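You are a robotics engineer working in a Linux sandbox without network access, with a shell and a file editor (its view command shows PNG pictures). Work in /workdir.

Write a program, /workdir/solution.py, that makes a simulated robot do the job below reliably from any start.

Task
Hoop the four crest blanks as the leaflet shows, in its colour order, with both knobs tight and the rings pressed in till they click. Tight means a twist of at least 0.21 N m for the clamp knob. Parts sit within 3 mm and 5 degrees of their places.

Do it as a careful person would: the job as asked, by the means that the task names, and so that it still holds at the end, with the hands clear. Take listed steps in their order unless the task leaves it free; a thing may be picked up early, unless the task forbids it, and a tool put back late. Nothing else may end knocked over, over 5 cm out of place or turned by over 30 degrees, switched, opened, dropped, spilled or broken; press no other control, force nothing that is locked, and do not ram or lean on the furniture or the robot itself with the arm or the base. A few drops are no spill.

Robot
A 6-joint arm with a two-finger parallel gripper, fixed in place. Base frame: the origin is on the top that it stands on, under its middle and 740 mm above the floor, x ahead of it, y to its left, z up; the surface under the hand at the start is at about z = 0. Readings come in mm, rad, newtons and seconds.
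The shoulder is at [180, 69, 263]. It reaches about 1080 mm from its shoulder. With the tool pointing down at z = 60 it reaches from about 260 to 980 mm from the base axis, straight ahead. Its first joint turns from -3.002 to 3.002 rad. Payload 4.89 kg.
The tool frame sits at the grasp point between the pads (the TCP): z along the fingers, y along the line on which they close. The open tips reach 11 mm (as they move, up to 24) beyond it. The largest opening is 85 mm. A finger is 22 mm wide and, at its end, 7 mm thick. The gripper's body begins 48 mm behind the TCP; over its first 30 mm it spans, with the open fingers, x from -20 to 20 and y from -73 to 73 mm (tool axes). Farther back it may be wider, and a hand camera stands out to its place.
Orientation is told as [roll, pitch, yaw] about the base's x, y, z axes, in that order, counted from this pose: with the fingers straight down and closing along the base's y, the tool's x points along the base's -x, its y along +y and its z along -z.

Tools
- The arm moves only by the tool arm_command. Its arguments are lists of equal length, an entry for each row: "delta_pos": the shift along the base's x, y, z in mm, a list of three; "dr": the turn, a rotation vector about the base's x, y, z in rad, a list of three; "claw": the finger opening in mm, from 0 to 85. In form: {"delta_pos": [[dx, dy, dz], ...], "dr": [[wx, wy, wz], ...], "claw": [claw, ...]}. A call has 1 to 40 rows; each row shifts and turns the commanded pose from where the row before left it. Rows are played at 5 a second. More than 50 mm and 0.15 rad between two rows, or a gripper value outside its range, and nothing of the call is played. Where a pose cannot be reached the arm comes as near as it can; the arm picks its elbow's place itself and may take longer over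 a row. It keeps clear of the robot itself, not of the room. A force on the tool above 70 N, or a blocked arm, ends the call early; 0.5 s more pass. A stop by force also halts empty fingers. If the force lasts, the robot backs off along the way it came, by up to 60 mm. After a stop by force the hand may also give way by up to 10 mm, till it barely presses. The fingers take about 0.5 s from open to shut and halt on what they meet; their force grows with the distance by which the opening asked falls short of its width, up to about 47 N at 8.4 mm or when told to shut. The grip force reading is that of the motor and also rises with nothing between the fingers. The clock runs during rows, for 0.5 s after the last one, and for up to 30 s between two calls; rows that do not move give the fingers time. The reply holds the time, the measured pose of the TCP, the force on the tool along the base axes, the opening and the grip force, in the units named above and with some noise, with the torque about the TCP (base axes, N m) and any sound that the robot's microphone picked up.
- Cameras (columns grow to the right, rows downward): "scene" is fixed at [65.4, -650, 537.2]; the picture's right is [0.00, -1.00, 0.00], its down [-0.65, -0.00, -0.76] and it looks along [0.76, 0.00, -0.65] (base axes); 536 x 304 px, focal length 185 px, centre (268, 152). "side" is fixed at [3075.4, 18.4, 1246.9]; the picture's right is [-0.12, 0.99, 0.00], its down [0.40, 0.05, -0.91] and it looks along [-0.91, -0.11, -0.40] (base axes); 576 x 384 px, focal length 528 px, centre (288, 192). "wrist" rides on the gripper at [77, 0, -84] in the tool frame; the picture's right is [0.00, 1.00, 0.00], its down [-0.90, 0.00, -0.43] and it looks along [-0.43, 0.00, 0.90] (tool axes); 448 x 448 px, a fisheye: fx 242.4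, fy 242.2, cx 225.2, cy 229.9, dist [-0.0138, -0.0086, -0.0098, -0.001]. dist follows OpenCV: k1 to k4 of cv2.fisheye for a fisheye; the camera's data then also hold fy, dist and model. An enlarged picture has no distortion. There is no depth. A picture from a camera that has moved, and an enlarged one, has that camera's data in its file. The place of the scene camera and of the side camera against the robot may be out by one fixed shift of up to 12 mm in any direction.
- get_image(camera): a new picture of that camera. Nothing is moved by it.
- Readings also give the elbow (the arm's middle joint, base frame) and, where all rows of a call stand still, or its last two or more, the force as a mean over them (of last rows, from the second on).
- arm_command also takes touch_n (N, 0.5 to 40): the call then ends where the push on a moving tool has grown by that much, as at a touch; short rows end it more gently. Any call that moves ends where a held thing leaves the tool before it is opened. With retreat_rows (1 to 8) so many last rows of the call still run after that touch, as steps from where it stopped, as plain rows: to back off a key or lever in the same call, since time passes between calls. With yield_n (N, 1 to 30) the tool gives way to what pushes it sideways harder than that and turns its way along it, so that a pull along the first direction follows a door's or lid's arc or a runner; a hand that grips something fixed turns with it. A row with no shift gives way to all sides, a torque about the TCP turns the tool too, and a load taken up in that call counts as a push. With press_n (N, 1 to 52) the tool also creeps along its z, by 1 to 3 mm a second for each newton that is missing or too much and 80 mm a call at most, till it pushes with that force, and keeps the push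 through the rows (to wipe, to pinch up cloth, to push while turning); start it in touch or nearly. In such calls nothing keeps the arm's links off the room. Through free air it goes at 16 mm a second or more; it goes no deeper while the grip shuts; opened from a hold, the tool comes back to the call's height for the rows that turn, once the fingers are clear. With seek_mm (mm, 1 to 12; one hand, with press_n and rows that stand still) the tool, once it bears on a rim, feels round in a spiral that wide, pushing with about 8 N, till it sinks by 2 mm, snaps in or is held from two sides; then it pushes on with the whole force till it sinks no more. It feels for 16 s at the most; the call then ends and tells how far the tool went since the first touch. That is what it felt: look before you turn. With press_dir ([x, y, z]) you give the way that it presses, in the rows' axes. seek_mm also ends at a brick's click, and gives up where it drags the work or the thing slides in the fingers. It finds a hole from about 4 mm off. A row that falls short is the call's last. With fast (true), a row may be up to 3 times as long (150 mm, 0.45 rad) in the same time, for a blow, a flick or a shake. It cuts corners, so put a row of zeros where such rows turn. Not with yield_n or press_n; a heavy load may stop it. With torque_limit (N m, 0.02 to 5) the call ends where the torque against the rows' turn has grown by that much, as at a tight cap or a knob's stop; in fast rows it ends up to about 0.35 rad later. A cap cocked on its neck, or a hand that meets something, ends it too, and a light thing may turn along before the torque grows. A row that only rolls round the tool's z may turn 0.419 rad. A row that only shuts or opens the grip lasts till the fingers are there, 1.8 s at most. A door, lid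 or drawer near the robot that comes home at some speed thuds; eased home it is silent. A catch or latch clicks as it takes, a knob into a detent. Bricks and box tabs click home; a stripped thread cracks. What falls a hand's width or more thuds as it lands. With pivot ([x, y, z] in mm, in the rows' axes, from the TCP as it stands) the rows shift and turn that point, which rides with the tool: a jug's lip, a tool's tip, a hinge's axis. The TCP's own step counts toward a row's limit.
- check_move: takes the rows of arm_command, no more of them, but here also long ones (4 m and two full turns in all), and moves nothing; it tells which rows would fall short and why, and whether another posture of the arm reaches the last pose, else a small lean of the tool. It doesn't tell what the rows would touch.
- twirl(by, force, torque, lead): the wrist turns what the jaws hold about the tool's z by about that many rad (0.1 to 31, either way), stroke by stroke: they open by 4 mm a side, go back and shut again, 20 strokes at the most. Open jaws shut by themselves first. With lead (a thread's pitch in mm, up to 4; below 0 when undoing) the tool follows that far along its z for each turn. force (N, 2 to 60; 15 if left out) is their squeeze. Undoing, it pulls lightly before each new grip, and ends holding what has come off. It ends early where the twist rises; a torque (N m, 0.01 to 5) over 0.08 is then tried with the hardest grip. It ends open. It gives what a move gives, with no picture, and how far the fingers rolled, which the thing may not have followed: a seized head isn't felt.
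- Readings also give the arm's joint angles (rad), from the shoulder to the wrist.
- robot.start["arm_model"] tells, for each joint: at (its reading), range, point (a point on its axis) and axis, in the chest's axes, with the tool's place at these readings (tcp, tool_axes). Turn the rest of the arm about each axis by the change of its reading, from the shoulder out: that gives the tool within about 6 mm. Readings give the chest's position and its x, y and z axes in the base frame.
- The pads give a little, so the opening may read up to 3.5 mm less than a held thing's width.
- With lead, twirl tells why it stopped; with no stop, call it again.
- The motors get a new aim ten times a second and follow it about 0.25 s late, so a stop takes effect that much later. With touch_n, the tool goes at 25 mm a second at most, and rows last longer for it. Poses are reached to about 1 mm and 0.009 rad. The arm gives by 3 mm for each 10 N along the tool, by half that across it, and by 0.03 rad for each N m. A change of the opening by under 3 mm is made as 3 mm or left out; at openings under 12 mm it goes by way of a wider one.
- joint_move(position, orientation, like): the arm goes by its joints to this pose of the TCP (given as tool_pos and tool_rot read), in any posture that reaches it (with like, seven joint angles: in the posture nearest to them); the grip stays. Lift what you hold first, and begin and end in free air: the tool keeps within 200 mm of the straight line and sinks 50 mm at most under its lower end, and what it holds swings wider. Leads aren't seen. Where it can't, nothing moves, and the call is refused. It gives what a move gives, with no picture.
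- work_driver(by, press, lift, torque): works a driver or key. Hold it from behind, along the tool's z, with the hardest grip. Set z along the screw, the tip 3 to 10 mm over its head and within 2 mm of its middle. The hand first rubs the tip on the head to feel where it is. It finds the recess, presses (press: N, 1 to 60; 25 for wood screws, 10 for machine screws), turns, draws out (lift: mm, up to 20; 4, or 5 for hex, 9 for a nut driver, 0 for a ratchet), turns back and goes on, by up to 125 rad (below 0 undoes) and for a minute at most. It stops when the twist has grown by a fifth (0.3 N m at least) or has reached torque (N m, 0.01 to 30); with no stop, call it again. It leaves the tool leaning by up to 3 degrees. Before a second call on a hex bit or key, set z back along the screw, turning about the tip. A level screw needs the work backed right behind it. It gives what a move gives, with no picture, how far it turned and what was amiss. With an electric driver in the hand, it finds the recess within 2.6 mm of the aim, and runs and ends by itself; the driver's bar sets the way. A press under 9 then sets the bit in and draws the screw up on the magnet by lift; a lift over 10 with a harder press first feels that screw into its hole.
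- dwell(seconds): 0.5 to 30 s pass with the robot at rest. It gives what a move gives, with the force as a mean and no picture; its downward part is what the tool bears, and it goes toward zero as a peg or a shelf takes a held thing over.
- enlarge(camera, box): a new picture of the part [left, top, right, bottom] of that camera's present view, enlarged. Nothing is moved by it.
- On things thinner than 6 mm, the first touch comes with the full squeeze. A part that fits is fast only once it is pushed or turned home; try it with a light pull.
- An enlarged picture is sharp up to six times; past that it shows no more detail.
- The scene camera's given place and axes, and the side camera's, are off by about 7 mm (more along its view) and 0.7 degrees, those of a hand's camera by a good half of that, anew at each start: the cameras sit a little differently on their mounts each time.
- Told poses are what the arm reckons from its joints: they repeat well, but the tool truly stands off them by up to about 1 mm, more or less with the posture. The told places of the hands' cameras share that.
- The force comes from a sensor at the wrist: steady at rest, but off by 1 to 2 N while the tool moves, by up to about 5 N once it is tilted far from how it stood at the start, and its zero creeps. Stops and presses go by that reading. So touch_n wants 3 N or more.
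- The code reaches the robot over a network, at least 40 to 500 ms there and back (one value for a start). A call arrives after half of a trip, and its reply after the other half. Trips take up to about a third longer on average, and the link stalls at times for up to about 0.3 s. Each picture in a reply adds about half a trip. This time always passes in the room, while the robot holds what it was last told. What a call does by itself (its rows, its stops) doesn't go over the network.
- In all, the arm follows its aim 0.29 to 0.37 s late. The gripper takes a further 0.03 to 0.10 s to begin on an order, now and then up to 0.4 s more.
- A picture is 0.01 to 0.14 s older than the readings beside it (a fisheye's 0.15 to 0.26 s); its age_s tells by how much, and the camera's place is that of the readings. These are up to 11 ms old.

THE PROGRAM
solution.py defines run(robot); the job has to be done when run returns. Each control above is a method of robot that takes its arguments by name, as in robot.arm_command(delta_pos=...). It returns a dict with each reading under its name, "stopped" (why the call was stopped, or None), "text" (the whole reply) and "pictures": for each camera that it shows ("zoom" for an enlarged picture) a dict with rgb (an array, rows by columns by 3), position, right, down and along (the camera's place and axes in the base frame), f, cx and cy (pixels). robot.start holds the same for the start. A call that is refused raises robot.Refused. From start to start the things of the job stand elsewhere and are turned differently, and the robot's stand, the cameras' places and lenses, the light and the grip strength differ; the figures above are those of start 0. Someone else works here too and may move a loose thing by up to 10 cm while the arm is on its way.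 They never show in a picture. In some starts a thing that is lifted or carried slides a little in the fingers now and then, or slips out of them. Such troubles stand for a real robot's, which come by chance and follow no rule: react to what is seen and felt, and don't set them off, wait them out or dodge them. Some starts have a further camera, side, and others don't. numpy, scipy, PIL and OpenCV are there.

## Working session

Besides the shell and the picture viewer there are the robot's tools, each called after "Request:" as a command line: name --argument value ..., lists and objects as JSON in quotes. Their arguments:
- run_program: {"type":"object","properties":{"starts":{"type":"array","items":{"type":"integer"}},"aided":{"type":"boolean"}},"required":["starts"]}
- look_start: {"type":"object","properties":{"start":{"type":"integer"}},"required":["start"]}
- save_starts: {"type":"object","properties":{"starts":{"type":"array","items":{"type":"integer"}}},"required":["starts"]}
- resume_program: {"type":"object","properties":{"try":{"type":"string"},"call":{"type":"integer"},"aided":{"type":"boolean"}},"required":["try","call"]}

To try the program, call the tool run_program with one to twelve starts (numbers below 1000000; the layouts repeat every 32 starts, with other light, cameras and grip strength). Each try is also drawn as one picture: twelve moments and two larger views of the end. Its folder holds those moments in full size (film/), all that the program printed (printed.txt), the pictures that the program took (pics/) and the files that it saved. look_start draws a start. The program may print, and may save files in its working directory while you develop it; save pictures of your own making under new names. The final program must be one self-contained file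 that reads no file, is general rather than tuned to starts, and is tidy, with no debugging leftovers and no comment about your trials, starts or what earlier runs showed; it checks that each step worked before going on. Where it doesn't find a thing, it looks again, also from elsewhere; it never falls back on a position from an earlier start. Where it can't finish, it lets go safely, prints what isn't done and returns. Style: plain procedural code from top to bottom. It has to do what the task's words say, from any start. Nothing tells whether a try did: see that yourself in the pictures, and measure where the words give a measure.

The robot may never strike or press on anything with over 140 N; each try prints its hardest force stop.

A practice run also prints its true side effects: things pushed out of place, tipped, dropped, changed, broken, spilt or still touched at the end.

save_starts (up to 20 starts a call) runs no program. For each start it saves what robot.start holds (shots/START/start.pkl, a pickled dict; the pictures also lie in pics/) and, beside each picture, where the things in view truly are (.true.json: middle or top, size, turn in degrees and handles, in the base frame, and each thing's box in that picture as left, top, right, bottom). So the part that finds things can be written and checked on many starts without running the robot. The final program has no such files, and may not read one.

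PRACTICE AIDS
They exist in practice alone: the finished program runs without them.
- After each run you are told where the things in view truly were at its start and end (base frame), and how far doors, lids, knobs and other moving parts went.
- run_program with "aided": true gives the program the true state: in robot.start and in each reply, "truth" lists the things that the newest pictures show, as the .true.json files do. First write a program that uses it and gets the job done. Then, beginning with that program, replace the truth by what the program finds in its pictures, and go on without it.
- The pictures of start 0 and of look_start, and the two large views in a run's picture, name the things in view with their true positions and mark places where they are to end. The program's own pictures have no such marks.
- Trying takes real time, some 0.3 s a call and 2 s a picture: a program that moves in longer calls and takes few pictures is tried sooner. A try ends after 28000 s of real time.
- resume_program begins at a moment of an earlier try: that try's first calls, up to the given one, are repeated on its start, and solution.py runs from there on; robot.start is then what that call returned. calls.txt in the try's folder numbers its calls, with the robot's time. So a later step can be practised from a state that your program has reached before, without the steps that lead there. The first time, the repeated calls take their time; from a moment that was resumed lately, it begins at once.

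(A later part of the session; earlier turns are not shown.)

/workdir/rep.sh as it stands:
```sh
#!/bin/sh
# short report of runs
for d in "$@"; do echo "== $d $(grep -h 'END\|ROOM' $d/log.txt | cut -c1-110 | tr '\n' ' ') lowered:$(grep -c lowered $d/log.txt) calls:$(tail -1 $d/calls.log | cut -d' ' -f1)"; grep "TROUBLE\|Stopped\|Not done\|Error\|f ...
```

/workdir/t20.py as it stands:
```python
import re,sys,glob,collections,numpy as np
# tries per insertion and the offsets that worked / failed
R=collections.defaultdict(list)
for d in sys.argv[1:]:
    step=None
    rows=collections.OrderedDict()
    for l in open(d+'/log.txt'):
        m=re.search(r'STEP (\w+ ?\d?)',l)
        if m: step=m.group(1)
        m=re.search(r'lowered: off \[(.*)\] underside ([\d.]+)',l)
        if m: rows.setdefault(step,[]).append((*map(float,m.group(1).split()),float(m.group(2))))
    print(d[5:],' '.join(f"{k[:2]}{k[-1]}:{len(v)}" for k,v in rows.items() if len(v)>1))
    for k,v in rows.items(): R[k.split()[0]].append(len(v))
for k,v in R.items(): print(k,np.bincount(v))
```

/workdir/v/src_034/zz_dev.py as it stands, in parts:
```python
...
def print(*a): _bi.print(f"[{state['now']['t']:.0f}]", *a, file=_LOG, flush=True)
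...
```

```bash
cd /workdir; ./rep.sh runs/036_*; python3 t20.py runs/036_*; cp -r src v/src_036; cat > ends.py <<'E'
from PIL import Image
import glob,sys
fs=[d+'/film.png' for d in sys.argv[1:]]
W=Image.new('RGB',(1600,400*((len(fs)+3)//4)))
for i,f in enumerate(fs):
    im=Image.open(f); W.paste(im.crop((760,600,1160,1000)),((i%4)*400,(i//4)*400))
W.save('/workdir/v/a.png')
E
```

```text
== runs/036_start100 [1012] END [1012] ROOM [(61, 25), (37, 32), (60, 35), (63, 36), (36, 42), (39, 46)]  lowered:16 calls:409
== runs/036_start101 [1165] END [1165] ROOM [(311, 21), (310, 35), (37, 40), (268, 43), (313, 44), (308, 49)]  lowered:16 calls:508
[129] TROUBLE fit_knob (0,) stopped in row 3: the held thing left the tool; the commanded pose is now the measured one
[162]   found near knob [286.52 729.24  47.94] 0.01
[210] TROUBLE fit_knob (0,) stopped in row 8: the held thing left the tool; the commanded pose is now the measured one
[239]   found near knob [286.28 728.99  49.73] 0.06
[283] TROUBLE fit_knob (0,) stopped in row 6: the held thing left the tool; the commanded pose is now the measured one
[312]   found near knob [286.19 729.09  50.66] 0.06
[352] TROUBLE fit_knob (0,) stopped in row 8: the held thing left the tool; the commanded pose is now the measured one
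[380]   found near knob [286.3  729.02  49.87] 0.05
== runs/036_start102 [1024] END [1024] ROOM [(37, 17), (178, 26), (36, 29), (39, 31), (177, 36), (180, 41)]  lowered:18 calls:407
== runs/036_start110 [1156] END [1156] ROOM [(105, 46), (104, 48), (107, 48), (102, 50), (35, 52), (33, 52)]  lowered:18 calls:453
[963] TROUBLE fit_ring (1,) stopped in row 4: the held thing left the tool; the commanded pose is now the measured one
[1000]   found near ring [749.55  -1.52   9.37] 0.03
[1000]   found near ring [759.95 204.06   6.27] 0.04
[1000]   found near ring [725.74 111.51   7.32] 0.16
== runs/036_start96 [1005] END [1005] ROOM [(158, 56), (216, 56), (315, 56), (23, 56), (187, 56), (21, 56)]  lowered:17 calls:416
== runs/036_start97 [894] END [894] ROOM [(208, 66), (37, 66), (207, 76), (36, 77), (39, 79), (210, 80)]  lowered:16 calls:411
== runs/036_start98 [965] END [965] ROOM [(24, 1), (132, 1), (183, 1), (141, 1), (163, 1), (154, 1)]  lowered:19 calls:427
== runs/036_start99 [951] END [951] ROOM [(47, 119), (269, 121), (268, 125), (271, 127), (266, 128), (46, 130)]  lowered:15 calls:404
036_start100 ba2:2
036_start101 kn1:2
036_start102 ba2:2 ba4:2 bl3:2
036_start110 ba1:2 ba2:2 bl2:2
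036_start96 ba2:2 bl2:2
036_start97 ba3:2
036_start98 ba4:2 bl1:3 ri4:2
036_start99 
knob [ 0 15  1]
backing [ 0 24  8]
blank [ 0 28  3  1]
ring [ 0 31  1]
```

```bash
cd /workdir && awk '/STEP knob 1/,/STEP knob 2/' runs/036_start101/log.txt | grep -v "stock [bfr]" | cut -c1-190; awk '$1>=54 && $1<=72' runs/036_start101/calls.log | cut -c1-330
```

```text
[96] STEP knob 1 55
[102]   measure knob score 0.78 share 0.94 contrast 0.80 [424.44 874.83  23.31] [-0.01 -0.01  0.  ]
[102]   take knob [424.96 875.66  22.  ] bedded False swing 0.0 lean [-0.   -0.15  0.  ]
[108]   grip: touched False top up the fingers [ 0.84  0.28 10.83]
[116]   measure knob score 0.68 share 0.90 contrast 0.77 [286.72 728.23  67.89] [0.01 0.   0.  ]
[116]   in hand: moved [ 0.56 -0.01  0.41] axis [-0.01  0.    0.  ] TRUTH clamp knob [ 0.22 -0.11  0.57] tilt 1
[118]   settled: off [ 0.16 -0.4 ]
[120]   lowered: off [0.16 0.1 ] underside 25.11
[129] TROUBLE fit_knob (0,) stopped in row 3: the held thing left the tool; the commanded pose is now the measured one
[150] stock knob [ 77. 671.  22.]0.74 [287. 731.  39.]0.63
[162]   measure knob score 0.35 share 0.24 contrast 0.37 [304.04 859.27  76.12] [-0.09  0.29 -0.  ]
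[162]   measure knob score 0.32 share 0.26 contrast 0.36 [340.57 815.83  75.21] [-0.34  0.1  -0.  ]
[162]   measure knob score 0.36 share 0.23 contrast 0.36 [374.55 773.95  77.26] [-0.13  0.2  -0.  ]
[162]   measure knob score 0.34 share 0.28 contrast 0.45 [417.77 728.16  68.94] [-0.22 -0.11  0.  ]
[162]   measure knob score 0.23 share 0.21 contrast 0.25 [349.75 881.66  48.11] [0.18 0.03 0.  ]
[162]   measure knob score 0.23 share 0.26 contrast 0.15 [383.62 663.21  50.67] [0.2  0.25 0.  ]
[162]   measure knob score 0.34 share 0.26 contrast 0.45 [417.75 728.19  69.02] [-0.22 -0.12 -0.  ]
[162]   measure knob score 0.24 share 0.22 contrast 0.26 [290.24 820.63  67.9 ] [ 0.15 -0.43 -0.  ]
[162]   measure knob score 0.33 share 0.33 contrast 0.41 [186.87 646.3   21.2 ] [-0.32 -0.1   0.  ]
[162]   measure knob score 0.41 share 0.36 contrast 0.51 [180.   759.08  48.25] [-0.03  0.05 -0.  ]
[162]   measure knob score 0.75 share 0.86 contrast 0.75 [286.52 729.24  47.94] [ 0.    0.01 -0.  ]
[162]   found near knob [286.52 729.24  47.94] 0.01
[162]   measure knob score 0.48 share 0.34 contrast 0.49 [234.18 695.86  26.23] [-0.06 -0.01 -0.  ]
[194]   measure knob score 0.75 share 0.94 contrast 0.79 [286.85 728.01  46.07] [-0.   -0.01 -0.  ]
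[198]   measure knob score 0.76 share 0.86 contrast 0.77 [287.16 728.47  45.3 ] [ 0.   -0.01  0.  ]
[201]   take knob [287.16 728.47  45.3 ] bedded False swing -0.0 lean [-0.   -0.01  0.  ]
[205]   grip: touched False top up the fingers [ 0.36 -0.   11.77]
[210] TROUBLE fit_knob (0,) stopped in row 8: the held thing left the tool; the commanded pose is now the measured one
[227] stock knob [ 78. 672.  22.]0.71 [286. 727.  39.]0.64
[239]   measure knob score 0.21 share 0.27 contrast 0.27 [271.66 751.11  21.26] [ 0.14 -0.46 -0.  ]
[239]   measure knob score 0.15 share 0.21 contrast 0.17 [379.76 653.29  55.17] [-0.42  0.12 -0.  ]
[239]   measure knob score 0.34 share 0.22 contrast 0.36 [376.03 765.38  65.84] [-0.21  0.25 -0.  ]
[239]   measure knob score 0.30 share 0.42 contrast 0.38 [306.44 764.43   5.92] [-0.33  0.1   0.  ]
[239]   measure knob score 0.18 share 0.19 contrast 0.21 [205.27 778.31  35.05] [ 0.02  0.52 -0.  ]
[239]   measure knob score 0.35 share 0.23 contrast 0.34 [300.72 852.72  71.3 ] [-0.29  0.16 -0.  ]
[239]   measure knob score 0.34 share 0.24 contrast 0.36 [331.17 807.69  83.84] [-0.08  0.07  0.  ]
[239]   measure knob score 0.35 share 0.25 contrast 0.39 [373.54 766.9   73.03] [-0.14 -0.22  0.  ]
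[239]   measure knob score 0.46 share 0.30 contrast 0.48 [178.77 755.12  53.42] [-0.02 -0.03 -0.  ]
[239]   measure knob score 0.78 share 0.79 contrast 0.76 [286.28 728.99  49.73] [ 0.06 -0.01  0.  ]
[239]   found near knob [286.28 728.99  49.73] 0.06
[239]   measure knob score 0.47 share 0.38 contrast 0.47 [187.76 648.48  26.38] [ 0.01 -0.02 -0.  ]
[239]   measure knob score 0.48 share 0.35 contrast 0.47 [234.77 698.75  40.69] [ 0.06 -0.15  0.  ]
[267]   measure knob score 0.69 share 0.97 contrast 0.79 [287.33 728.28  46.23] [ 0. -0.  0.]
[271]   measure knob score 0.78 share 0.95 contrast 0.79 [287.28 728.42  46.06] [ 0.01 -0.01  0.  ]
[274]   take knob [287.28 728.42  46.06] bedded False swing 0.45 lean [-0.   -0.01 -0.  ]
[278]   grip: touched False top up the fingers [-0.34 -0.32 11.14]
[283] TROUBLE fit_knob (0,) stopped in row 6: the held thing left the tool; the commanded pose is now the measured one
[300] stock knob [ 78. 670.  22.]0.78 [288. 730.  39.]0.62
[312]   measure knob score 0.18 share 0.24 contrast 0.22 [287.22 815.82  50.97] [ 0.04 -0.57 -0.  ]
[312]   measure knob score 0.15 share 0.22 contrast 0.20 [384.69 648.32  44.53] [-0.44  0.13  0.  ]
[312]   measure knob score 0.34 share 0.27 contrast 0.43 [368.36 767.31  80.62] [-0.15 -0.11 -0.  ]
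[312]   measure knob score 0.31 share 0.43 contrast 0.40 [305.61 764.11   9.39] [-0.38  0.02 -0.  ]
[312]   measure knob score 0.34 share 0.26 contrast 0.39 [297.49 851.88  78.66] [ 0.1   0.19 -0.  ]
[312]   measure knob score 0.33 share 0.28 contrast 0.37 [330.87 808.16  83.16] [0.01 0.15 0.  ]
[312]   measure knob score 0.19 share 0.23 contrast 0.21 [202.01 781.04  31.34] [-0.47 -0.03 -0.  ]
[312]   measure knob score 0.35 share 0.24 contrast 0.36 [377.66 765.2   63.26] [-0.24  0.29 -0.  ]
[312]   measure knob score 0.45 share 0.34 contrast 0.48 [179.26 755.3   54.7 ] [-0.   -0.05  0.  ]
[312]   measure knob score 0.48 share 0.36 contrast 0.47 [188.69 649.94  29.43] [ 0.05 -0.03 -0.  ]
[312]   measure knob score 0.80 share 0.84 contrast 0.76 [286.19 729.09  50.66] [ 0.05 -0.01  0.  ]
[312]   found near knob [286.19 729.09  50.66] 0.06
[312]   measure knob score 0.49 share 0.38 contrast 0.47 [234.74 698.92  40.95] [ 0.05 -0.15 -0.  ]
[336]   measure knob score 0.72 share 0.92 contrast 0.80 [287.16 728.15  46.13] [ 0.01 -0.    0.  ]
[340]   measure knob score 0.78 share 0.94 contrast 0.79 [287.02 728.25  46.2 ] [ 0.01 -0.01 -0.  ]
[343]   take knob [287.02 728.25  46.2 ] bedded False swing -0.45 lean [ 0.   -0.02  0.  ]
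[347]   grip: touched False top up the fingers [ 0.34  0.19 11.28]
[352] TROUBLE fit_knob (0,) stopped in row 8: the held thing left the tool; the commanded pose is now the measured one
[370] stock knob [ 78. 671.  22.]0.77 [288. 730.  39.]0.58
[380]   measure knob score 0.31 share 0.28 contrast 0.43 [331.77 808.03  84.38] [-0.07 -0.09 -0.  ]
[380]   measure knob score 0.15 share 0.27 contrast 0.23 [378.07 654.25  58.1 ] [-0.66  0.12  0.  ]
[380]   measure knob score 0.34 share 0.29 contrast 0.48 [363.96 767.08  86.7 ] [ 0.   -0.08  0.  ]
[380]   measure knob score 0.28 share 0.30 contrast 0.37 [306.04 764.37   8.28] [-0.21  0.19 -0.  ]
[380]   measure knob score 0.35 share 0.22 contrast 0.35 [298.7  857.59  65.11] [-0.09  0.36  0.  ]
[380]   measure knob score 0.18 share 0.12 contrast 0.21 [197.15 780.36  14.94] [-0.21  0.32  0.  ]
[380]   measure knob score 0.34 share 0.23 contrast 0.35 [332.72 808.99  76.18] [-0.18  0.2   0.  ]
[380]   measure knob score 0.37 share 0.23 contrast 0.37 [366.12 766.68  80.89] [-0.07  0.13  0.  ]
[380]   measure knob score 0.48 share 0.35 contrast 0.49 [178.62 755.15  53.23] [-0.02 -0.03 -0.  ]
[380]   measure knob score 0.80 share 0.80 contrast 0.77 [286.3  729.02  49.87] [0.05 0.01 0.  ]
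[380]   found near knob [286.3  729.02  49.87] 0.05
[380]   measure knob score 0.48 share 0.32 contrast 0.47 [188.45 649.64  28.45] [ 0.03 -0.04 -0.  ]
[380]   measure knob score 0.47 share 0.30 contrast 0.48 [235.23 699.53  44.49] [ 0.06 -0.19  0.  ]
[403]   measure knob score 0.75 share 0.96 contrast 0.83 [286.94 728.45  46.27] [ 0.   -0.01  0.  ]
[407]   measure knob score 0.80 share 0.85 contrast 0.83 [287.33 728.55  45.69] [-0.01 -0.01 -0.  ]
[410]   take knob [287.33 728.55  45.69] bedded False swing -0.9 lean [-0.   -0.01  0.  ]
[414]   grip: touched False top up the fingers [-0.24  0.2  11.57]
[422]   measure knob score 0.68 share 0.97 contrast 0.80 [285.31 728.94  59.89] [ 0. -0.  0.]
[422]   in hand: moved [ 1.33  0.79 -7.  ] axis [-0.01 -0.   -0.  ] TRUTH clamp knob [ 2.35  1.65 -7.89] tilt 0
[424]   settled: off [-0.37 -0.65]
[426]   lowered: off [0.23 0.15] underside 24.49
[442]   height 46.64052409668199
[583]   height 40.64052409668199
[584] STEP knob 2 202
54 enlarge {'camera': 'wrist', 'box': [213, 144, 354, 285]} 
55 enlarge {'camera': 'wrist', 'box': [98, 145, 239, 286]} 
56 check_move {} every row is in reach
57 100.4 arm_c  [234.3, 185.0, -50.0] 41.5 > [393.7, 802.6, 75.5] [-0.003, -0.15, 1.033] F [-0.08, 0.3, -0.22] Tz -0.01 w 41.3 0.1 
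58 101.9 arm_c  [29.0, 69.9, 0.0] 41.5 > [422.4, 873.0, 75.4] [-0.003, -0.148, 1.033] F [0.45, 0.28, 0.17] Tz -0.01 w 41.3 0.0 
59 enlarge {'camera': 'wrist', 'box': [147, 161, 304, 317]} 
60 106.2 arm_c  [0.7, 0.4, -23.1] 41.5 > [424.3, 873.3, 52.4] [-0.003, -0.15, 1.033] F [0.01, 0.2, 0.02] Tz 0.02 w 41.3 0.0 
61 108.5 arm_c {'touch_n': 4} [0.0, 0.0, -20.0] 41.5 > [423.9, 873.4, 32.8] [-0.003, -0.15, 1.033] F [0.6, 0.3, 0.4] Tz 0.01 w 41.3 0.1 
62 110.0 arm_c  [0.0, 0.0, 0.0] 20.0 > [423.9, 873.3, 32.8] [-0.003, -0.15, 1.033] F [0.55, 0.23, 0.56] Tz 0.0 w 31.7 46.2 
63 111.5 arm_c  [0.0, 0.0, 45.9] 20.0 > [424.0, 873.4, 78.5] [-0.003, -0.15, 1.033] F [0.29, -0.35, -0.58] Tz -0.01 w 31.7 45.6 
64 check_move {} every row is in reach
65 113.1 arm_c  [-29.3, -70.4, 0.0] 20.0 > [393.7, 802.8, 78.4] [-0.003, -0.15, 1.033] F [0.11, -0.6, -0.6] Tz 0.01 w 31.7 44.8 
66 116.2 arm_c  [-105.2, -76.2, 0.0] 20.0 > [289.2, 726.4, 78.2] [0.004, -0.15, 2.389] F [0.12, 0.6, -0.24] Tz 0.0 w 31.7 46.3 
67 enlarge {'camera': 'wrist', 'box': [144, 205, 310, 371]} 
68 118.3 arm_c  [0.5, -0.4, -16.3] 20.0 > [289.8, 726.0, 61.8] [-0.006, -0.15, 2.391] F [0.11, 0.33, 0.42] Tz 0.0 w 31.7 45.7 
69 120.3 arm_c {'touch_n': 4} [0.0, 0.0, -8.0] 20.0 > [289.8, 726.5, 57.6] [-0.006, -0.15, 2.391] F [0.0, 1.0, 1.3] Tz 0.0 w 31.2 44.7 stopped in row 7: the force on the tool changed by as much as was asked; the commanded pose now lies on the ro
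70 124.6 arm_c {'press_n': 6, 'press_dir': [0, 0, -1], 'pivot': [-2.5475160569990294, 2.0353187000530397, -10.492387964148264]} [0.0, 0.0, 0.0] 20.0 > [283.2, 729.4, 56.6] [0.005, -0.152, -0.128] F [-2.0, 1.3, 5.1] Tz 0.04 w 30.7 44.1 
71 126.7 arm_c {'touch_n': 9} [0.0, 0.0, 7.0] 20.0 > [283.3, 729.4, 56.6] [0.005, -0.15, -0.128] F [-0.7, 4.3, -6.4] Tz 0.06 w 30.7 44.6 
72 check_move {} every row is in reach
```

```bash
cd /workdir && awk '($1>=71 && $1<=77) || ($1>=92 && $1<=102) || ($1>=160 && $1<=202)' runs/036_start101/calls.log | grep -v "enlarge\|get_image\|check_move" | cut -c1-300; echo; grep -h "touch_n': 9" runs/03[046]_*/calls.log | sed 's/.*\] 20.0 >//' | cut -c1-150 | head -50
```

```text
71 126.7 arm_c {'touch_n': 9} [0.0, 0.0, 7.0] 20.0 > [283.3, 729.4, 56.6] [0.005, -0.15, -0.128] F [-0.7, 4.3, -6.4] Tz 0.06 w 30.7 44.6 
73 128.1 arm_c  [0.0, 0.0, 14.2] 20.0 > [283.4, 729.4, 56.9] [-0.002, -0.143, -0.126] F [4.03, 17.09, -36.07] Tz 0.04 w 30.7 44.3 
74 129.1 arm_c  [-0.2, -0.0, 20.9] 20.0 > [283.4, 727.9, 95.6] [0.011, -0.159, -0.127] F [0.28, 2.6, -7.54] Tz 0.01 w 20.4 0.0 stopped in row 3: the held thing left the tool; the commanded pose is now the measured one
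75 130.6 arm_c  [0.0, 0.0, 0.0] 41.5 > [283.4, 728.0, 95.7] [0.011, -0.159, -0.127] F [0.09, -0.26, -0.28] Tz 0.01 w 41.3 0.1 
76 135.5 arm_c  [-31.7, -60.2, 134.4] 85.0 > [251.5, 667.7, 230.9] [-0.002, 0.0, 2.351] F [0.37, 0.22, -0.04] Tz -0.02 w 85.2 0.1 
94 200.9 arm_c  [-20.1, -40.8, -13.5] 41.5 > [286.9, 728.1, 74.8] [-0.005, -0.011, 1.089] F [0.28, 0.22, -0.07] Tz -0.02 w 41.5 0.2 
95 202.2 arm_c  [0.0, 0.0, 0.4] 41.5 > [286.9, 728.1, 74.8] [-0.005, -0.009, 1.089] F [0.34, 0.66, 0.23] Tz -0.02 w 41.5 0.1 
96 204.6 arm_c {'touch_n': 4} [0.0, 0.0, -20.0] 41.5 > [286.9, 728.1, 55.4] [-0.005, -0.009, 1.089] F [0.5, 0.4, 0.5] Tz 0.0 w 41.5 0.1 
97 206.1 arm_c  [0.0, 0.0, 0.0] 20.0 > [286.7, 728.2, 55.6] [-0.005, -0.011, 1.089] F [-0.01, 0.48, 0.86] Tz 0.0 w 31.7 45.3 
98 207.4 arm_c  [0.0, 0.0, 21.9] 20.0 > [286.0, 726.6, 60.7] [-0.003, 0.0, 1.089] F [3.79, 9.15, -31.9] Tz -0.02 w 30.7 45.6 
100 209.7 arm_c  [1.3, 1.5, 16.6] 20.0 > [287.4, 728.8, 89.5] [-0.004, -0.009, 2.033] F [0.5, 0.1, -0.3] Tz -0.02 w 19.7 0.1 stopped in row 8: the held thing left the tool; the commanded pose is now the measured one
101 211.2 arm_c  [0.0, 0.0, 0.0] 41.5 > [287.5, 728.9, 89.6] [-0.006, -0.009, 2.033] F [0.4, 0.25, -0.39] Tz -0.02 w 41.5 0.1 
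102 213.3 arm_c  [21.0, 80.3, 200.5] 85.0 > [308.5, 808.6, 289.9] [-0.001, 0.0, 2.351] F [0.12, -0.26, 0.55] Tz -0.02 w 84.7 0.0 
160 367.3 arm_c  [208.1, 194.4, 0.0] 85.0 > [152.9, 625.0, 259.8] [-0.002, -0.002, -0.784] F [0.56, 0.56, -0.67] Tz -0.02 w 85.2 0.0 
162 369.9 arm_c  [200.6, 191.9, 0.0] 85.0 > [353.9, 817.6, 259.3] [-0.002, -0.002, -0.785] F [0.34, 0.39, 0.2] Tz -0.02 w 85.2 0.0 
164 380.4 arm_c  [-38.8, -117.3, -110.0] 85.0 > [314.0, 700.1, 150.3] [0.0, -0.002, -0.784] F [0.5, -0.39, -0.92] Tz -0.01 w 85.2 0.1 
167 402.9 arm_c  [-28.3, 29.0, -75.0] 41.5 > [286.3, 729.1, 74.9] [-0.002, 0.002, 0.192] F [0.33, -0.06, -0.52] Tz -0.02 w 42.0 0.1 
169 407.0 arm_c  [44.2, 8.6, 13.5] 41.5 > [330.3, 737.9, 88.7] [-0.002, 0.002, 0.19] F [0.19, 0.14, -0.24] Tz -0.03 w 42.0 0.1 
172 409.9 arm_c  [-43.2, -9.1, -13.5] 41.5 > [287.3, 728.2, 75.0] [-0.002, -0.01, 0.19] F [0.06, 0.35, -0.35] Tz -0.02 w 42.0 0.1 
173 411.2 arm_c  [0.0, 0.0, 0.8] 41.5 > [287.4, 728.1, 75.6] [-0.002, -0.01, 0.19] F [0.47, 0.74, -0.32] Tz -0.02 w 42.0 0.0 
174 413.6 arm_c {'touch_n': 4} [0.0, 0.0, -20.0] 41.5 > [287.5, 728.4, 56.0] [-0.002, -0.01, 0.19] F [0.1, -0.2, 0.1] Tz -0.01 w 42.0 0.1 
175 415.1 arm_c  [0.0, 0.0, 0.0] 20.0 > [287.5, 729.0, 56.4] [0.0, -0.01, 0.19] F [-0.05, 2.06, 0.29] Tz -0.01 w 31.9 46.3 
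176 416.4 arm_c  [0.0, 0.0, 21.9] 20.0 > [286.4, 728.7, 61.7] [-0.002, -0.005, 0.192] F [3.84, 14.85, -33.94] Tz 0.01 w 31.9 45.7 
178 420.8 arm_c  [0.2, -0.3, 16.0] 20.0 > [287.7, 728.6, 93.9] [-0.005, -0.009, 2.391] F [0.31, 0.31, -1.06] Tz -0.02 w 31.9 45.7 
179 422.1 arm_c  [-1.1, -0.2, -16.2] 20.0 > [286.3, 728.6, 77.6] [0.003, 0.001, 2.391] F [0.33, 0.28, -0.8] Tz -0.02 w 31.9 45.6 
181 423.9 arm_c  [1.4, -0.4, -9.0] 20.0 > [287.7, 727.5, 68.6] [0.003, 0.001, 2.391] F [0.6, 0.63, -0.58] Tz -0.02 w 31.9 46.1 
182 425.8 arm_c {'touch_n': 4} [0.0, 0.0, -8.0] 20.0 > [288.3, 728.3, 64.2] [0.003, 0.001, 2.391] F [0.9, 0.8, 0.5] Tz -0.02 w 31.9 45.6 stopped in row 6: the force on the tool changed by as much as was asked; the commanded pose now lies on the ro
183 430.1 arm_c {'press_n': 6, 'press_dir': [0, 0, -1], 'pivot': [-0.9925471913530259, 0.33625974996471086, -17.712876691877646]} [0.0, 0.0, 0.0] 20.0 > [285.8, 729.0, 63.8] [0.005, 0.002, -0.124] F [1.4, 1.6, 4.9] Tz 0.0 w 31.9 45.9 
184 432.2 arm_c {'touch_n': 9} [0.0, 0.0, 7.0] 20.0 > [285.8, 728.9, 63.8] [0.007, 0.002, -0.124] F [0.9, 1.2, -0.4] Tz -0.02 w 31.9 45.8 stopped in row 7: the force on the tool changed by as much as was asked; the commanded pose now lies on the ro
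185 433.7 arm_c  [0.0, 0.0, 0.0] 44.0 > [285.2, 728.1, 63.6] [0.005, 0.002, -0.124] F [0.73, 0.41, -0.61] Tz -0.02 w 44.4 0.1 
186 435.0 arm_c  [0.0, 0.0, 11.2] 44.0 > [285.9, 727.7, 74.8] [0.005, 0.002, -0.124] F [0.58, 0.15, -0.29] Tz -0.04 w 44.4 0.0 
187 437.5 arm_c  [1.3, -0.4, 0.0] 18.0 > [287.0, 727.3, 75.1] [-0.004, 0.0, 0.784] F [0.4, 0.63, -0.71] Tz -0.02 w 17.5 0.1 
188 438.8 arm_c  [0.0, 0.0, -1.0] 18.0 > [286.6, 726.9, 74.2] [-0.004, 0.0, 0.784] F [0.54, 0.46, -0.63] Tz -0.02 w 17.5 0.0 
189 440.1 arm_c  [0.0, 1.0, 0.0] 18.0 > [287.6, 727.9, 73.9] [-0.004, 0.0, 0.784] F [0.42, 0.31, -0.61] Tz -0.01 w 17.5 0.1 
190 442.1 arm_c {'touch_n': 4} [0.0, 0.0, -15.2] 18.0 > [287.5, 727.9, 70.6] [-0.004, 0.0, 0.784] F [0.4, 0.5, 0.2] Tz -0.03 w 17.5 0.1 stopped in row 7: the force on the tool changed by as much as was asked; the commanded pose now lies on the ro
191 443.4 arm_c  [0.0, 0.0, 4.4] 18.0 > [287.3, 727.9, 74.8] [-0.004, 0.0, 0.784] F [0.35, 0.42, -0.55] Tz -0.02 w 17.5 0.1 
192 445.1 arm_c  [-0.4, 0.6, 1.7] 44.0 > [286.7, 728.5, 76.6] [-0.003, 0.0, 1.091] F [0.35, 0.48, -0.66] Tz -0.01 w 44.9 0.1 
193 447.4 arm_c {'touch_n': 4} [0.0, 0.0, -20.0] 44.0 > [286.8, 728.7, 56.5] [-0.003, 0.002, 1.091] F [0.7, 0.4, -0.2] Tz -0.02 w 44.4 0.0 
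194 513.0 twirl {'by': 25, 'force': 20, 'torque': 0.3, 'lead': 1.25}   > [287.2, 728.6, 52.7] [0.005, 0.007, -1.525] F [0.09, -0.07, -0.67] Tz 0.0 w 46.8 0.1 fingers rolled: 18.326 strokes: 7
195 572.2 twirl {'by': 25, 'force': 20, 'torque': 0.3, 'lead': 1.25}   > [287.5, 729.1, 52.3] [0.0, -0.009, 0.583] F [0.09, 0.8, -0.08] Tz -0.03 w 46.1 0.0 fingers rolled: 11.135 strokes: 6 stopped: the twist at the wrist rose to the torque asked for
196 573.5 arm_c  [0.0, 0.0, 0.0] 44.0 > [287.5, 729.1, 52.3] [0.0, -0.009, 0.583] F [0.12, 0.84, -0.13] Tz -0.03 w 46.1 0.1 
197 574.9 arm_c  [-0.4, -0.6, 0.0] 44.0 > [287.0, 728.4, 52.3] [-0.004, 0.0, 0.583] F [0.0, 0.41, 0.08] Tz -0.01 w 46.1 0.1 
198 576.8 arm_c  [0.0, 0.0, 22.7] 44.0 > [286.9, 728.3, 75.0] [-0.004, -0.002, 0.583] F [0.41, 0.02, -0.39] Tz -0.02 w 42.7 0.0 
199 578.4 arm_c  [0.0, 0.0, 0.0] 18.0 > [287.0, 728.3, 74.9] [-0.003, -0.002, 0.785] F [-0.1, 0.65, -0.56] Tz -0.01 w 18.0 0.1 
200 579.8 arm_c  [-0.0, 0.0, -1.0] 18.0 > [286.7, 728.1, 73.7] [-0.003, -0.002, 0.785] F [0.11, 0.85, -0.72] Tz -0.01 w 18.0 0.2 
201 583.1 arm_c {'touch_n': 4} [0.0, 0.0, -15.0] 18.0 > [287.0, 728.4, 64.6] [-0.003, -0.002, 0.785] F [-0.3, 0.7, 0.1] Tz -0.01 w 18.0 0.0 stopped in row 14: the force on the tool changed by as much as was asked; the commanded pose now lies on the r
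202 584.4 arm_c  [0.0, 0.0, 10.4] 18.0 > [287.0, 728.5, 74.7] [-0.003, -0.002, 0.785] F [-0.26, 0.45, -0.12] Tz -0.03 w 18.0 0.0 

 [491.6, 48.0, 55.8] [-0.006, 0.007, -1.417] F [-5.7, -0.2, 0.5] Tz 0.02 w 31.9 43.8 stopped in row 7: the force on the tool changed by as much as was
 [728.5, 287.6, 56.2] [-0.003, -0.344, -1.002] F [-1.6, 0.2, -1.3] Tz 0.01 w 31.2 43.9 stopped in row 7: the force on the tool changed by as much as w
 [381.9, -213.2, 55.9] [0.004, -0.002, -2.15] F [-2.6, -4.2, -0.3] Tz 0.01 w 31.1 44.2 stopped in row 5: the force on the tool changed by as much as w
 [718.0, -213.6, 55.1] [0.002, -0.052, -1.726] F [-3.5, -3.1, 0.2] Tz -0.02 w 31.1 45.8 stopped in row 7: the force on the tool changed by as much as 
 [313.3, -717.7, 54.6] [-0.003, 0.005, -2.625] F [0.3, -0.2, 0.3] Tz 0.03 w 31.1 42.2 stopped in row 7: the force on the tool changed by as much as wa
 [313.1, -382.1, 55.2] [0.002, 0.007, -2.5] F [0.2, -0.5, 0.4] Tz 0.0 w 31.1 42.6 stopped in row 5: the force on the tool changed by as much as was as
 [420.6, -21.2, 55.6] [0.0, -0.094, -0.555] F [-1.7, 0.2, -0.4] Tz 0.05 w 31.2 44.9 stopped in row 6: the force on the tool changed by as much as was 
 [657.9, 216.2, 55.6] [0.005, 0.005, -1.087] F [-1.6, 3.3, 0.4] Tz 0.05 w 31.5 45.8 stopped in row 7: the force on the tool changed by as much as was 
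 [382.3, -262.8, 54.8] [0.0, -0.003, -2.229] F [0.8, -0.9, -0.2] Tz 0.0 w 31.8 51.0 stopped in row 7: the force on the tool changed by as much as was 
 [718.3, -262.3, 55.0] [0.007, -0.003, -1.789] F [0.1, -0.5, 0.4] Tz -0.02 w 30.8 51.3 stopped in row 7: the force on the tool changed by as much as w
 [313.1, -717.9, 55.4] [-0.009, -0.01, -2.632] F [-2.8, -1.1, 0.5] Tz 0.03 w 31.1 38.4 stopped in row 7: the force on the tool changed by as much as w
 [312.8, -382.0, 55.5] [0.005, -0.003, -2.509] F [-3.2, 1.7, 0.4] Tz 0.05 w 30.8 38.0 stopped in row 7: the force on the tool changed by as much as wa
 [284.7, 729.8, 55.5] [0.0, -0.206, -0.127] F [-0.4, 0.3, 0.2] Tz 0.03 w 31.6 40.4 stopped in row 7: the force on the tool changed by as much as was a
 [49.0, 491.7, 55.1] [0.002, 0.003, 0.103] F [0.1, -0.1, 0.1] Tz -0.04 w 32.0 40.9 stopped in row 7: the force on the tool changed by as much as was a
 [286.1, 729.1, 55.8] [0.002, 0.008, -0.126] F [-4.7, -2.9, 0.1] Tz 0.03 w 32.0 44.4 stopped in row 7: the force on the tool changed by as much as was
 [49.3, 491.5, 55.4] [0.007, 0.005, 0.096] F [-3.9, 1.3, -0.6] Tz 0.0 w 31.5 43.7 stopped in row 6: the force on the tool changed by as much as was as
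 [323.4, -261.7, 54.6] [0.002, -0.499, -0.185] F [18.5, -9.0, -29.2] Tz -0.13 w 31.1 44.0 stopped in row 1: the force on the tool changed by as much a
 [668.7, -260.4, 54.9] [-0.003, -0.197, -1.833] F [1.3, -0.1, 0.6] Tz -0.01 w 31.7 44.8 stopped in row 6: the force on the tool changed by as much as 
 [382.5, -262.6, 55.7] [-0.009, -0.004, -2.234] F [-4.8, -1.7, 0.8] Tz 0.01 w 32.0 43.6 stopped in row 6: the force on the tool changed by as much as 
 [718.2, -261.5, 56.4] [0.0, -0.105, -1.791] F [-6.1, -0.7, 0.8] Tz -0.01 w 30.7 44.2 stopped in row 7: the force on the tool changed by as much as wa
 [718.0, 313.6, 54.2] [0.009, 0.0, -0.96] F [3.8, -0.4, 0.0] Tz 0.03 w 30.9 48.1 stopped in row 7: the force on the tool changed by as much as was ask
 [381.9, 314.0, 56.3] [-0.002, 0.002, -0.751] F [3.8, 0.5, 0.6] Tz 0.06 w 31.5 50.1 stopped in row 5: the force on the tool changed by as much as was 
 [380.9, -214.3, 55.4] [0.005, 0.005, -2.156] F [-2.4, 1.8, 0.1] Tz 0.04 w 31.7 37.7 stopped in row 6: the force on the tool changed by as much as was
 [717.7, -213.6, 55.1] [0.004, 0.003, -1.73] F [0.9, -0.7, 0.2] Tz 0.05 w 30.8 37.8 stopped in row 7: the force on the tool changed by as much as was 
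 [332.6, -263.1, 54.5] [0.005, -0.003, -2.349] F [-4.5, 0.1, 0.2] Tz 0.0 w 31.7 44.2 stopped in row 5: the force on the tool changed by as much as was
 [668.5, -263.5, 55.6] [-0.01, -0.012, -1.834] F [-0.8, -3.9, 0.5] Tz 0.01 w 32.0 45.3 stopped in row 7: the force on the tool changed by as much as w
 [312.5, -718.4, 55.4] [0.0, 0.0, -2.621] F [-1.4, 4.0, 1.2] Tz -0.03 w 31.2 45.8 stopped in row 7: the force on the tool changed by as much as was as
 [311.4, -383.6, 55.3] [-0.009, 0.105, -2.503] F [-1.3, 5.7, 0.5] Tz -0.03 w 31.2 47.6 stopped in row 7: the force on the tool changed by as much as w
 [362.4, -668.4, 55.7] [-0.007, 0.005, -2.548] F [1.2, 2.6, 2.0] Tz 0.03 w 31.9 37.7 stopped in row 7: the force on the tool changed by as much as was
 [362.9, -331.9, 55.6] [0.005, 0.004, -2.351] F [0.9, 0.4, 0.3] Tz 0.03 w 31.5 37.7 stopped in row 7: the force on the tool changed by as much as was 
 [382.3, -212.8, 56.2] [-0.002, 0.005, -2.161] F [-0.9, 0.0, -0.8] Tz 0.04 w 31.2 41.6 stopped in row 7: the force on the tool changed by as much as w
 [718.5, -211.7, 55.7] [-0.002, -0.004, -1.726] F [0.3, -0.8, -0.4] Tz 0.04 w 31.2 43.1 stopped in row 7: the force on the tool changed by as much as 
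 [313.0, -718.2, 55.6] [-0.002, -0.011, -2.632] F [-3.3, -2.0, 0.4] Tz 0.07 w 31.2 42.5 stopped in row 7: the force on the tool changed by as much as 
 [312.2, -382.3, 55.5] [0.004, -0.003, -2.497] F [-2.2, -2.8, -0.5] Tz 0.04 w 30.7 43.1 stopped in row 6: the force on the tool changed by as much as 
 [283.3, 729.4, 56.6] [0.005, -0.15, -0.128] F [-0.7, 4.3, -6.4] Tz 0.06 w 30.7 44.6 
 [285.8, 728.9, 63.8] [0.007, 0.002, -0.124] F [0.9, 1.2, -0.4] Tz -0.02 w 31.9 45.8 stopped in row 7: the force on the tool changed by as much as was
 [49.0, 491.6, 55.4] [0.004, 0.003, 0.099] F [-0.1, 0.6, -0.5] Tz 0.01 w 31.9 45.7 stopped in row 6: the force on the tool changed by as much as was a
 [286.0, 729.2, 56.1] [0.005, 0.013, -0.125] F [0.2, -0.5, -0.7] Tz 0.04 w 31.6 41.5 stopped in row 7: the force on the tool changed by as much as was
 [48.5, 491.8, 55.4] [-0.009, -0.002, 0.098] F [-2.7, -1.2, -0.1] Tz 0.02 w 31.6 42.1 stopped in row 7: the force on the tool changed by as much as wa
 [491.5, 51.2, 54.6] [-0.003, 0.0, -1.419] F [5.4, 0.2, -0.9] Tz 0.06 w 31.1 45.7 stopped in row 6: the force on the tool changed by as much as was as
 [725.9, 291.4, 54.6] [0.002, -0.304, -0.996] F [2.6, -0.4, -0.9] Tz 0.08 w 31.1 47.4 stopped in row 7: the force on the tool changed by as much as wa
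 [382.4, -211.7, 55.8] [0.009, 0.0, -2.155] F [3.3, -1.7, 0.5] Tz 0.02 w 31.3 40.3 stopped in row 5: the force on the tool changed by as much as was a
 [718.1, -210.5, 55.5] [0.007, -0.047, -1.724] F [3.5, -0.6, -0.2] Tz 0.01 w 31.3 42.2 stopped in row 5: the force on the tool changed by as much as w
 [313.4, -717.6, 55.0] [-0.005, -0.002, -2.622] F [0.1, -0.5, 0.7] Tz 0.01 w 31.5 45.5 stopped in row 7: the force on the tool changed by as much as w
 [314.0, -381.0, 55.0] [0.009, -0.009, -2.501] F [0.9, -1.6, -0.9] Tz 0.03 w 30.9 45.8 stopped in row 6: the force on the tool changed by as much as w
 [419.6, -20.9, 55.1] [0.0, -0.054, -0.56] F [-0.4, 1.5, 0.2] Tz -0.01 w 31.5 44.7 stopped in row 6: the force on the tool changed by as much as was a
 [658.2, 216.5, 55.5] [0.002, 0.004, -1.082] F [-1.3, 0.3, -0.5] Tz -0.01 w 31.5 45.1 stopped in row 7: the force on the tool changed by as much as wa
 [382.3, -262.5, 55.9] [-0.005, 0.011, -2.23] F [0.3, 1.3, -0.1] Tz 0.02 w 31.6 47.5 stopped in row 7: the force on the tool changed by as much as was
 [718.1, -263.4, 54.3] [-0.007, -0.003, -1.789] F [0.7, 3.9, 0.4] Tz 0.0 w 30.8 46.0 stopped in row 7: the force on the tool changed by as much as was
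```

```bash
cd /workdir && awk '/STEP knob 1/,/STEP knob 2/' runs/034_start71/log.txt | grep -v "stock [bfr]" | cut -c1-190; awk '($1>=58 && $1<=83)' runs/034_start71/calls.log | grep -v "enlarge\|get_image\|check_move" | cut -c1-250; echo; grep -h "'pivot'" runs/03[046]_*/calls.log | sed 's/.*\] 20.0 >//' | cut -c1-100 | awk '{print}' | python3 -c "
import sys,re,numpy as np
for l in sys.stdin:
    a=[eval(x) for x in re.findall(r'\[.*?\]',l)]
    print((round(a[1][1],2),round(float(np.hypot(*a[2][:2])),1),a[2][2]),end=' ')
"
```

```text
[101] STEP knob 1 57
[110]   measure knob score 0.77 share 0.89 contrast 0.78 [ 322.45 -373.43   21.86] [ 0.    0.01 -0.  ]
[110]   take knob [ 322.59 -373.32   22.  ] bedded False swing -1.2 lean [ 0.  -0.5 -0. ]
[117]   grip: touched False top up the fingers [ 2.84 -0.96 10.4 ]
[127]   measure knob score 0.68 share 0.92 contrast 0.78 [ 331.91 -261.88   67.55] [ 0.   -0.01 -0.  ]
[127]   in hand: moved [ 0.63  1.86 -0.23] axis [ 0.  0. -0.] TRUTH clamp knob [0.26 1.03 0.47] tilt 0
[130]   settled: off [ 0.16 -0.01]
[132]   lowered: off [-0.87  0.34] underside 24.12
[146]   height 45.740524096682
[303]   height 39.440524096682
[305] STEP knob 2 93
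59 109.2 arm_c  [-172.2, -93.0, -51.2] 41.5 > [328.1, -368.5, 72.8] [-0.001, -0.502, -2.456] F [0.65, -0.92, 0.36] Tz -0.07 w 41.2 0.0 
60 110.5 arm_c  [0.4, -0.3, 2.2] 41.5 > [329.1, -369.0, 74.9] [-0.001, -0.502, -2.456] F [0.43, -1.07, 0.62] Tz -0.05 w 41.2 0.1 
62 114.6 arm_c  [0.1, 0.3, -24.9] 41.5 > [329.1, -368.8, 50.0] [-0.001, -0.502, -2.456] F [0.51, -1.42, 0.67] Tz -0.04 w 41.2 0.1 
63 117.0 arm_c {'touch_n': 4} [0.0, 0.0, -20.0] 41.5 > [329.4, -369.0, 30.7] [-0.001, -0.502, -2.456] F [0.2, -1.0, 0.8] Tz -0.03 w 41.2 0.0 
64 118.5 arm_c  [0.0, 0.0, 0.0] 20.0 > [329.4, -369.0, 30.8] [-0.001, -0.502, -2.456] F [0.66, -0.68, 1.06] Tz -0.03 w 31.7 44.8 
65 120.0 arm_c  [0.0, 0.0, 45.7] 20.0 > [328.3, -368.7, 75.8] [-0.001, -0.502, -2.456] F [0.2, -0.63, -0.06] Tz -0.04 w 31.7 45.1 
67 126.1 arm_c  [6.1, 91.5, -0.0] 20.0 > [334.7, -276.7, 76.3] [-0.005, -0.498, 0.771] F [-0.7, 1.46, -0.63] Tz -0.12 w 31.7 44.6 
68 127.4 arm_c  [-9.0, 9.1, 0.0] 20.0 > [326.3, -268.5, 76.3] [-0.005, -0.497, 0.77] F [-1.08, 1.62, -0.8] Tz -0.14 w 31.7 44.7 
70 129.6 arm_c  [0.9, -1.7, -16.2] 20.0 > [326.7, -269.4, 59.7] [-0.002, -0.499, 0.77] F [-1.19, 2.23, -0.07] Tz -0.21 w 31.7 45.0 
71 131.5 arm_c {'touch_n': 4} [0.0, 0.0, -8.0] 20.0 > [325.8, -269.1, 54.8] [0.002, -0.497, 0.77] F [-4.0, 3.3, -0.1] Tz -0.06 w 31.1 43.3 stopped in row 7: the force on the tool changed by as much as was asked; the commanded pose now lies on the ro
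72 133.7 arm_c {'press_n': 6, 'press_dir': [0, 0, -1], 'pivot': [5.457121654002833, 6.582693243336621, -8.681487432657065]} [0.0, 0.0, 0.0] 20.0 > [323.4, -261.7, 54.6] [0.0, -0.497, -0.183] F [-3.5, 7.4, 9.4] Tz -0.15 w 31.1 43.4 out of reach, appro
73 134.4 arm_c {'touch_n': 9} [0.0, 0.0, 7.0] 20.0 > [323.4, -261.7, 54.6] [0.002, -0.499, -0.185] F [18.5, -9.0, -29.2] Tz -0.13 w 31.1 44.0 stopped in row 1: the force on the tool changed by as much as was asked; the commanded pose now lies on the 
74 136.3 arm_c  [0.0, 0.0, 0.0] 44.0 > [323.6, -261.6, 54.6] [0.0, -0.499, -0.185] F [0.82, 2.56, 0.9] Tz -0.17 w 43.9 0.1 
75 137.7 arm_c  [0.0, 0.0, 20.4] 44.0 > [323.4, -262.2, 73.7] [0.0, -0.499, -0.185] F [0.7, 2.56, 1.13] Tz -0.19 w 43.9 0.1 
76 139.0 arm_c  [13.3, -13.2, -0.0] 18.0 > [336.8, -275.6, 73.5] [0.0, -0.499, -0.185] F [0.54, 2.5, 1.24] Tz -0.2 w 18.0 0.0 
77 141.2 arm_c  [3.6, 4.6, 1.5] 18.0 > [340.8, -271.4, 75.9] [0.0, 0.002, 0.0] F [-0.03, 0.02, -0.2] Tz 0.0 w 18.0 0.1 
78 142.5 arm_c  [-8.4, 8.1, 0.0] 18.0 > [332.1, -263.1, 75.5] [0.0, 0.002, -0.002] F [0.02, -0.27, 0.14] Tz 0.0 w 18.0 0.0 
79 143.8 arm_c  [0.0, 0.0, -1.0] 18.0 > [332.1, -263.0, 74.7] [0.002, 0.002, -0.002] F [0.7, -0.31, 0.12] Tz 0.01 w 18.0 0.0 
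80 146.2 arm_c {'touch_n': 4} [0.0, 0.0, -15.0] 18.0 > [332.1, -263.4, 69.7] [0.0, 0.002, -0.002] F [-0.6, 0.1, 0.3] Tz 0.01 w 18.0 0.1 stopped in row 9: the force on the tool changed by as much as was asked; the commanded pose now lies on the ro
81 147.5 arm_c  [0.0, 0.0, 5.3] 18.0 > [332.1, -263.1, 74.7] [0.0, 0.002, -0.002] F [0.14, 0.17, 0.16] Tz -0.01 w 18.0 0.0 
82 150.5 arm_c  [-0.1, 0.5, 0.8] 44.0 > [332.4, -262.6, 75.3] [0.0, 0.002, -1.122] F [0.01, -0.23, -0.57] Tz -0.01 w 43.9 0.1 
83 153.0 arm_c {'touch_n': 4} [0.0, 0.0, -20.0] 44.0 > [332.6, -262.4, 55.6] [0.0, 0.002, -1.122] F [-1.0, -0.6, 0.1] Tz 0.02 w 43.9 0.1 

(0.01, 6.8, 6.9) (-0.34, 5.3, 5.5) (0.0, 8.5, 6.3) (-0.05, 8.3, 7.2) (0.01, 2.8, 4.2) (0.01, 3.0, 6.3) (-0.09, 5.2, 4.2) (0.0, 3.8, 5.3) (-0.0, 2.3, 4.7) (-0.0, 2.1, 6.2) (-0.01, 6.0, 6.4) (-0.0, 5.1, 6.3) (-0.21, 1.0, 5.7) (0.0, 3.5, 5.3) (0.01, 5.5, 5.3) (0.01, 6.6, 2.7) (-0.5, 8.2, 9.4) (-0.2, 3.0, 4.2) (0.0, 5.9, 6.2) (-0.1, 6.8, 5.1) (-0.0, 0.8, 6.2) (0.0, 3.6, 5.3) (0.01, 5.1, 3.7) (0.0, 1.9, 5.3) (-0.0, 8.6, 6.7) (-0.01, 6.6, 6.4) (0.0, 6.4, 5.3) (0.1, 4.2, 6.2) (0.0, 6.9, 7.2) (0.0, 4.5, 4.2) (0.01, 1.9, 6.1) (-0.01, 1.8, 6.0) (-0.01, 4.3, 7.2) (-0.0, 5.4, 7.4) (-0.15, 2.4, 5.1) (0.0, 2.1, 4.9) (0.0, 1.6, 4.2) (0.01, 1.9, 6.3) (-0.0, 5.6, 4.1) (0.0, 3.5, 5.3) (-0.3, 4.9, 6.2) (0.0, 4.9, 7.6) (-0.05, 4.9, 4.5) (-0.0, 3.1, 7.3) (-0.01, 4.0, 4.4) (-0.05, 6.2, 5.0) (0.0, 2.6, 5.1) (0.01, 2.7, 3.9) (-0.01, 3.4, 5.4) 
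```

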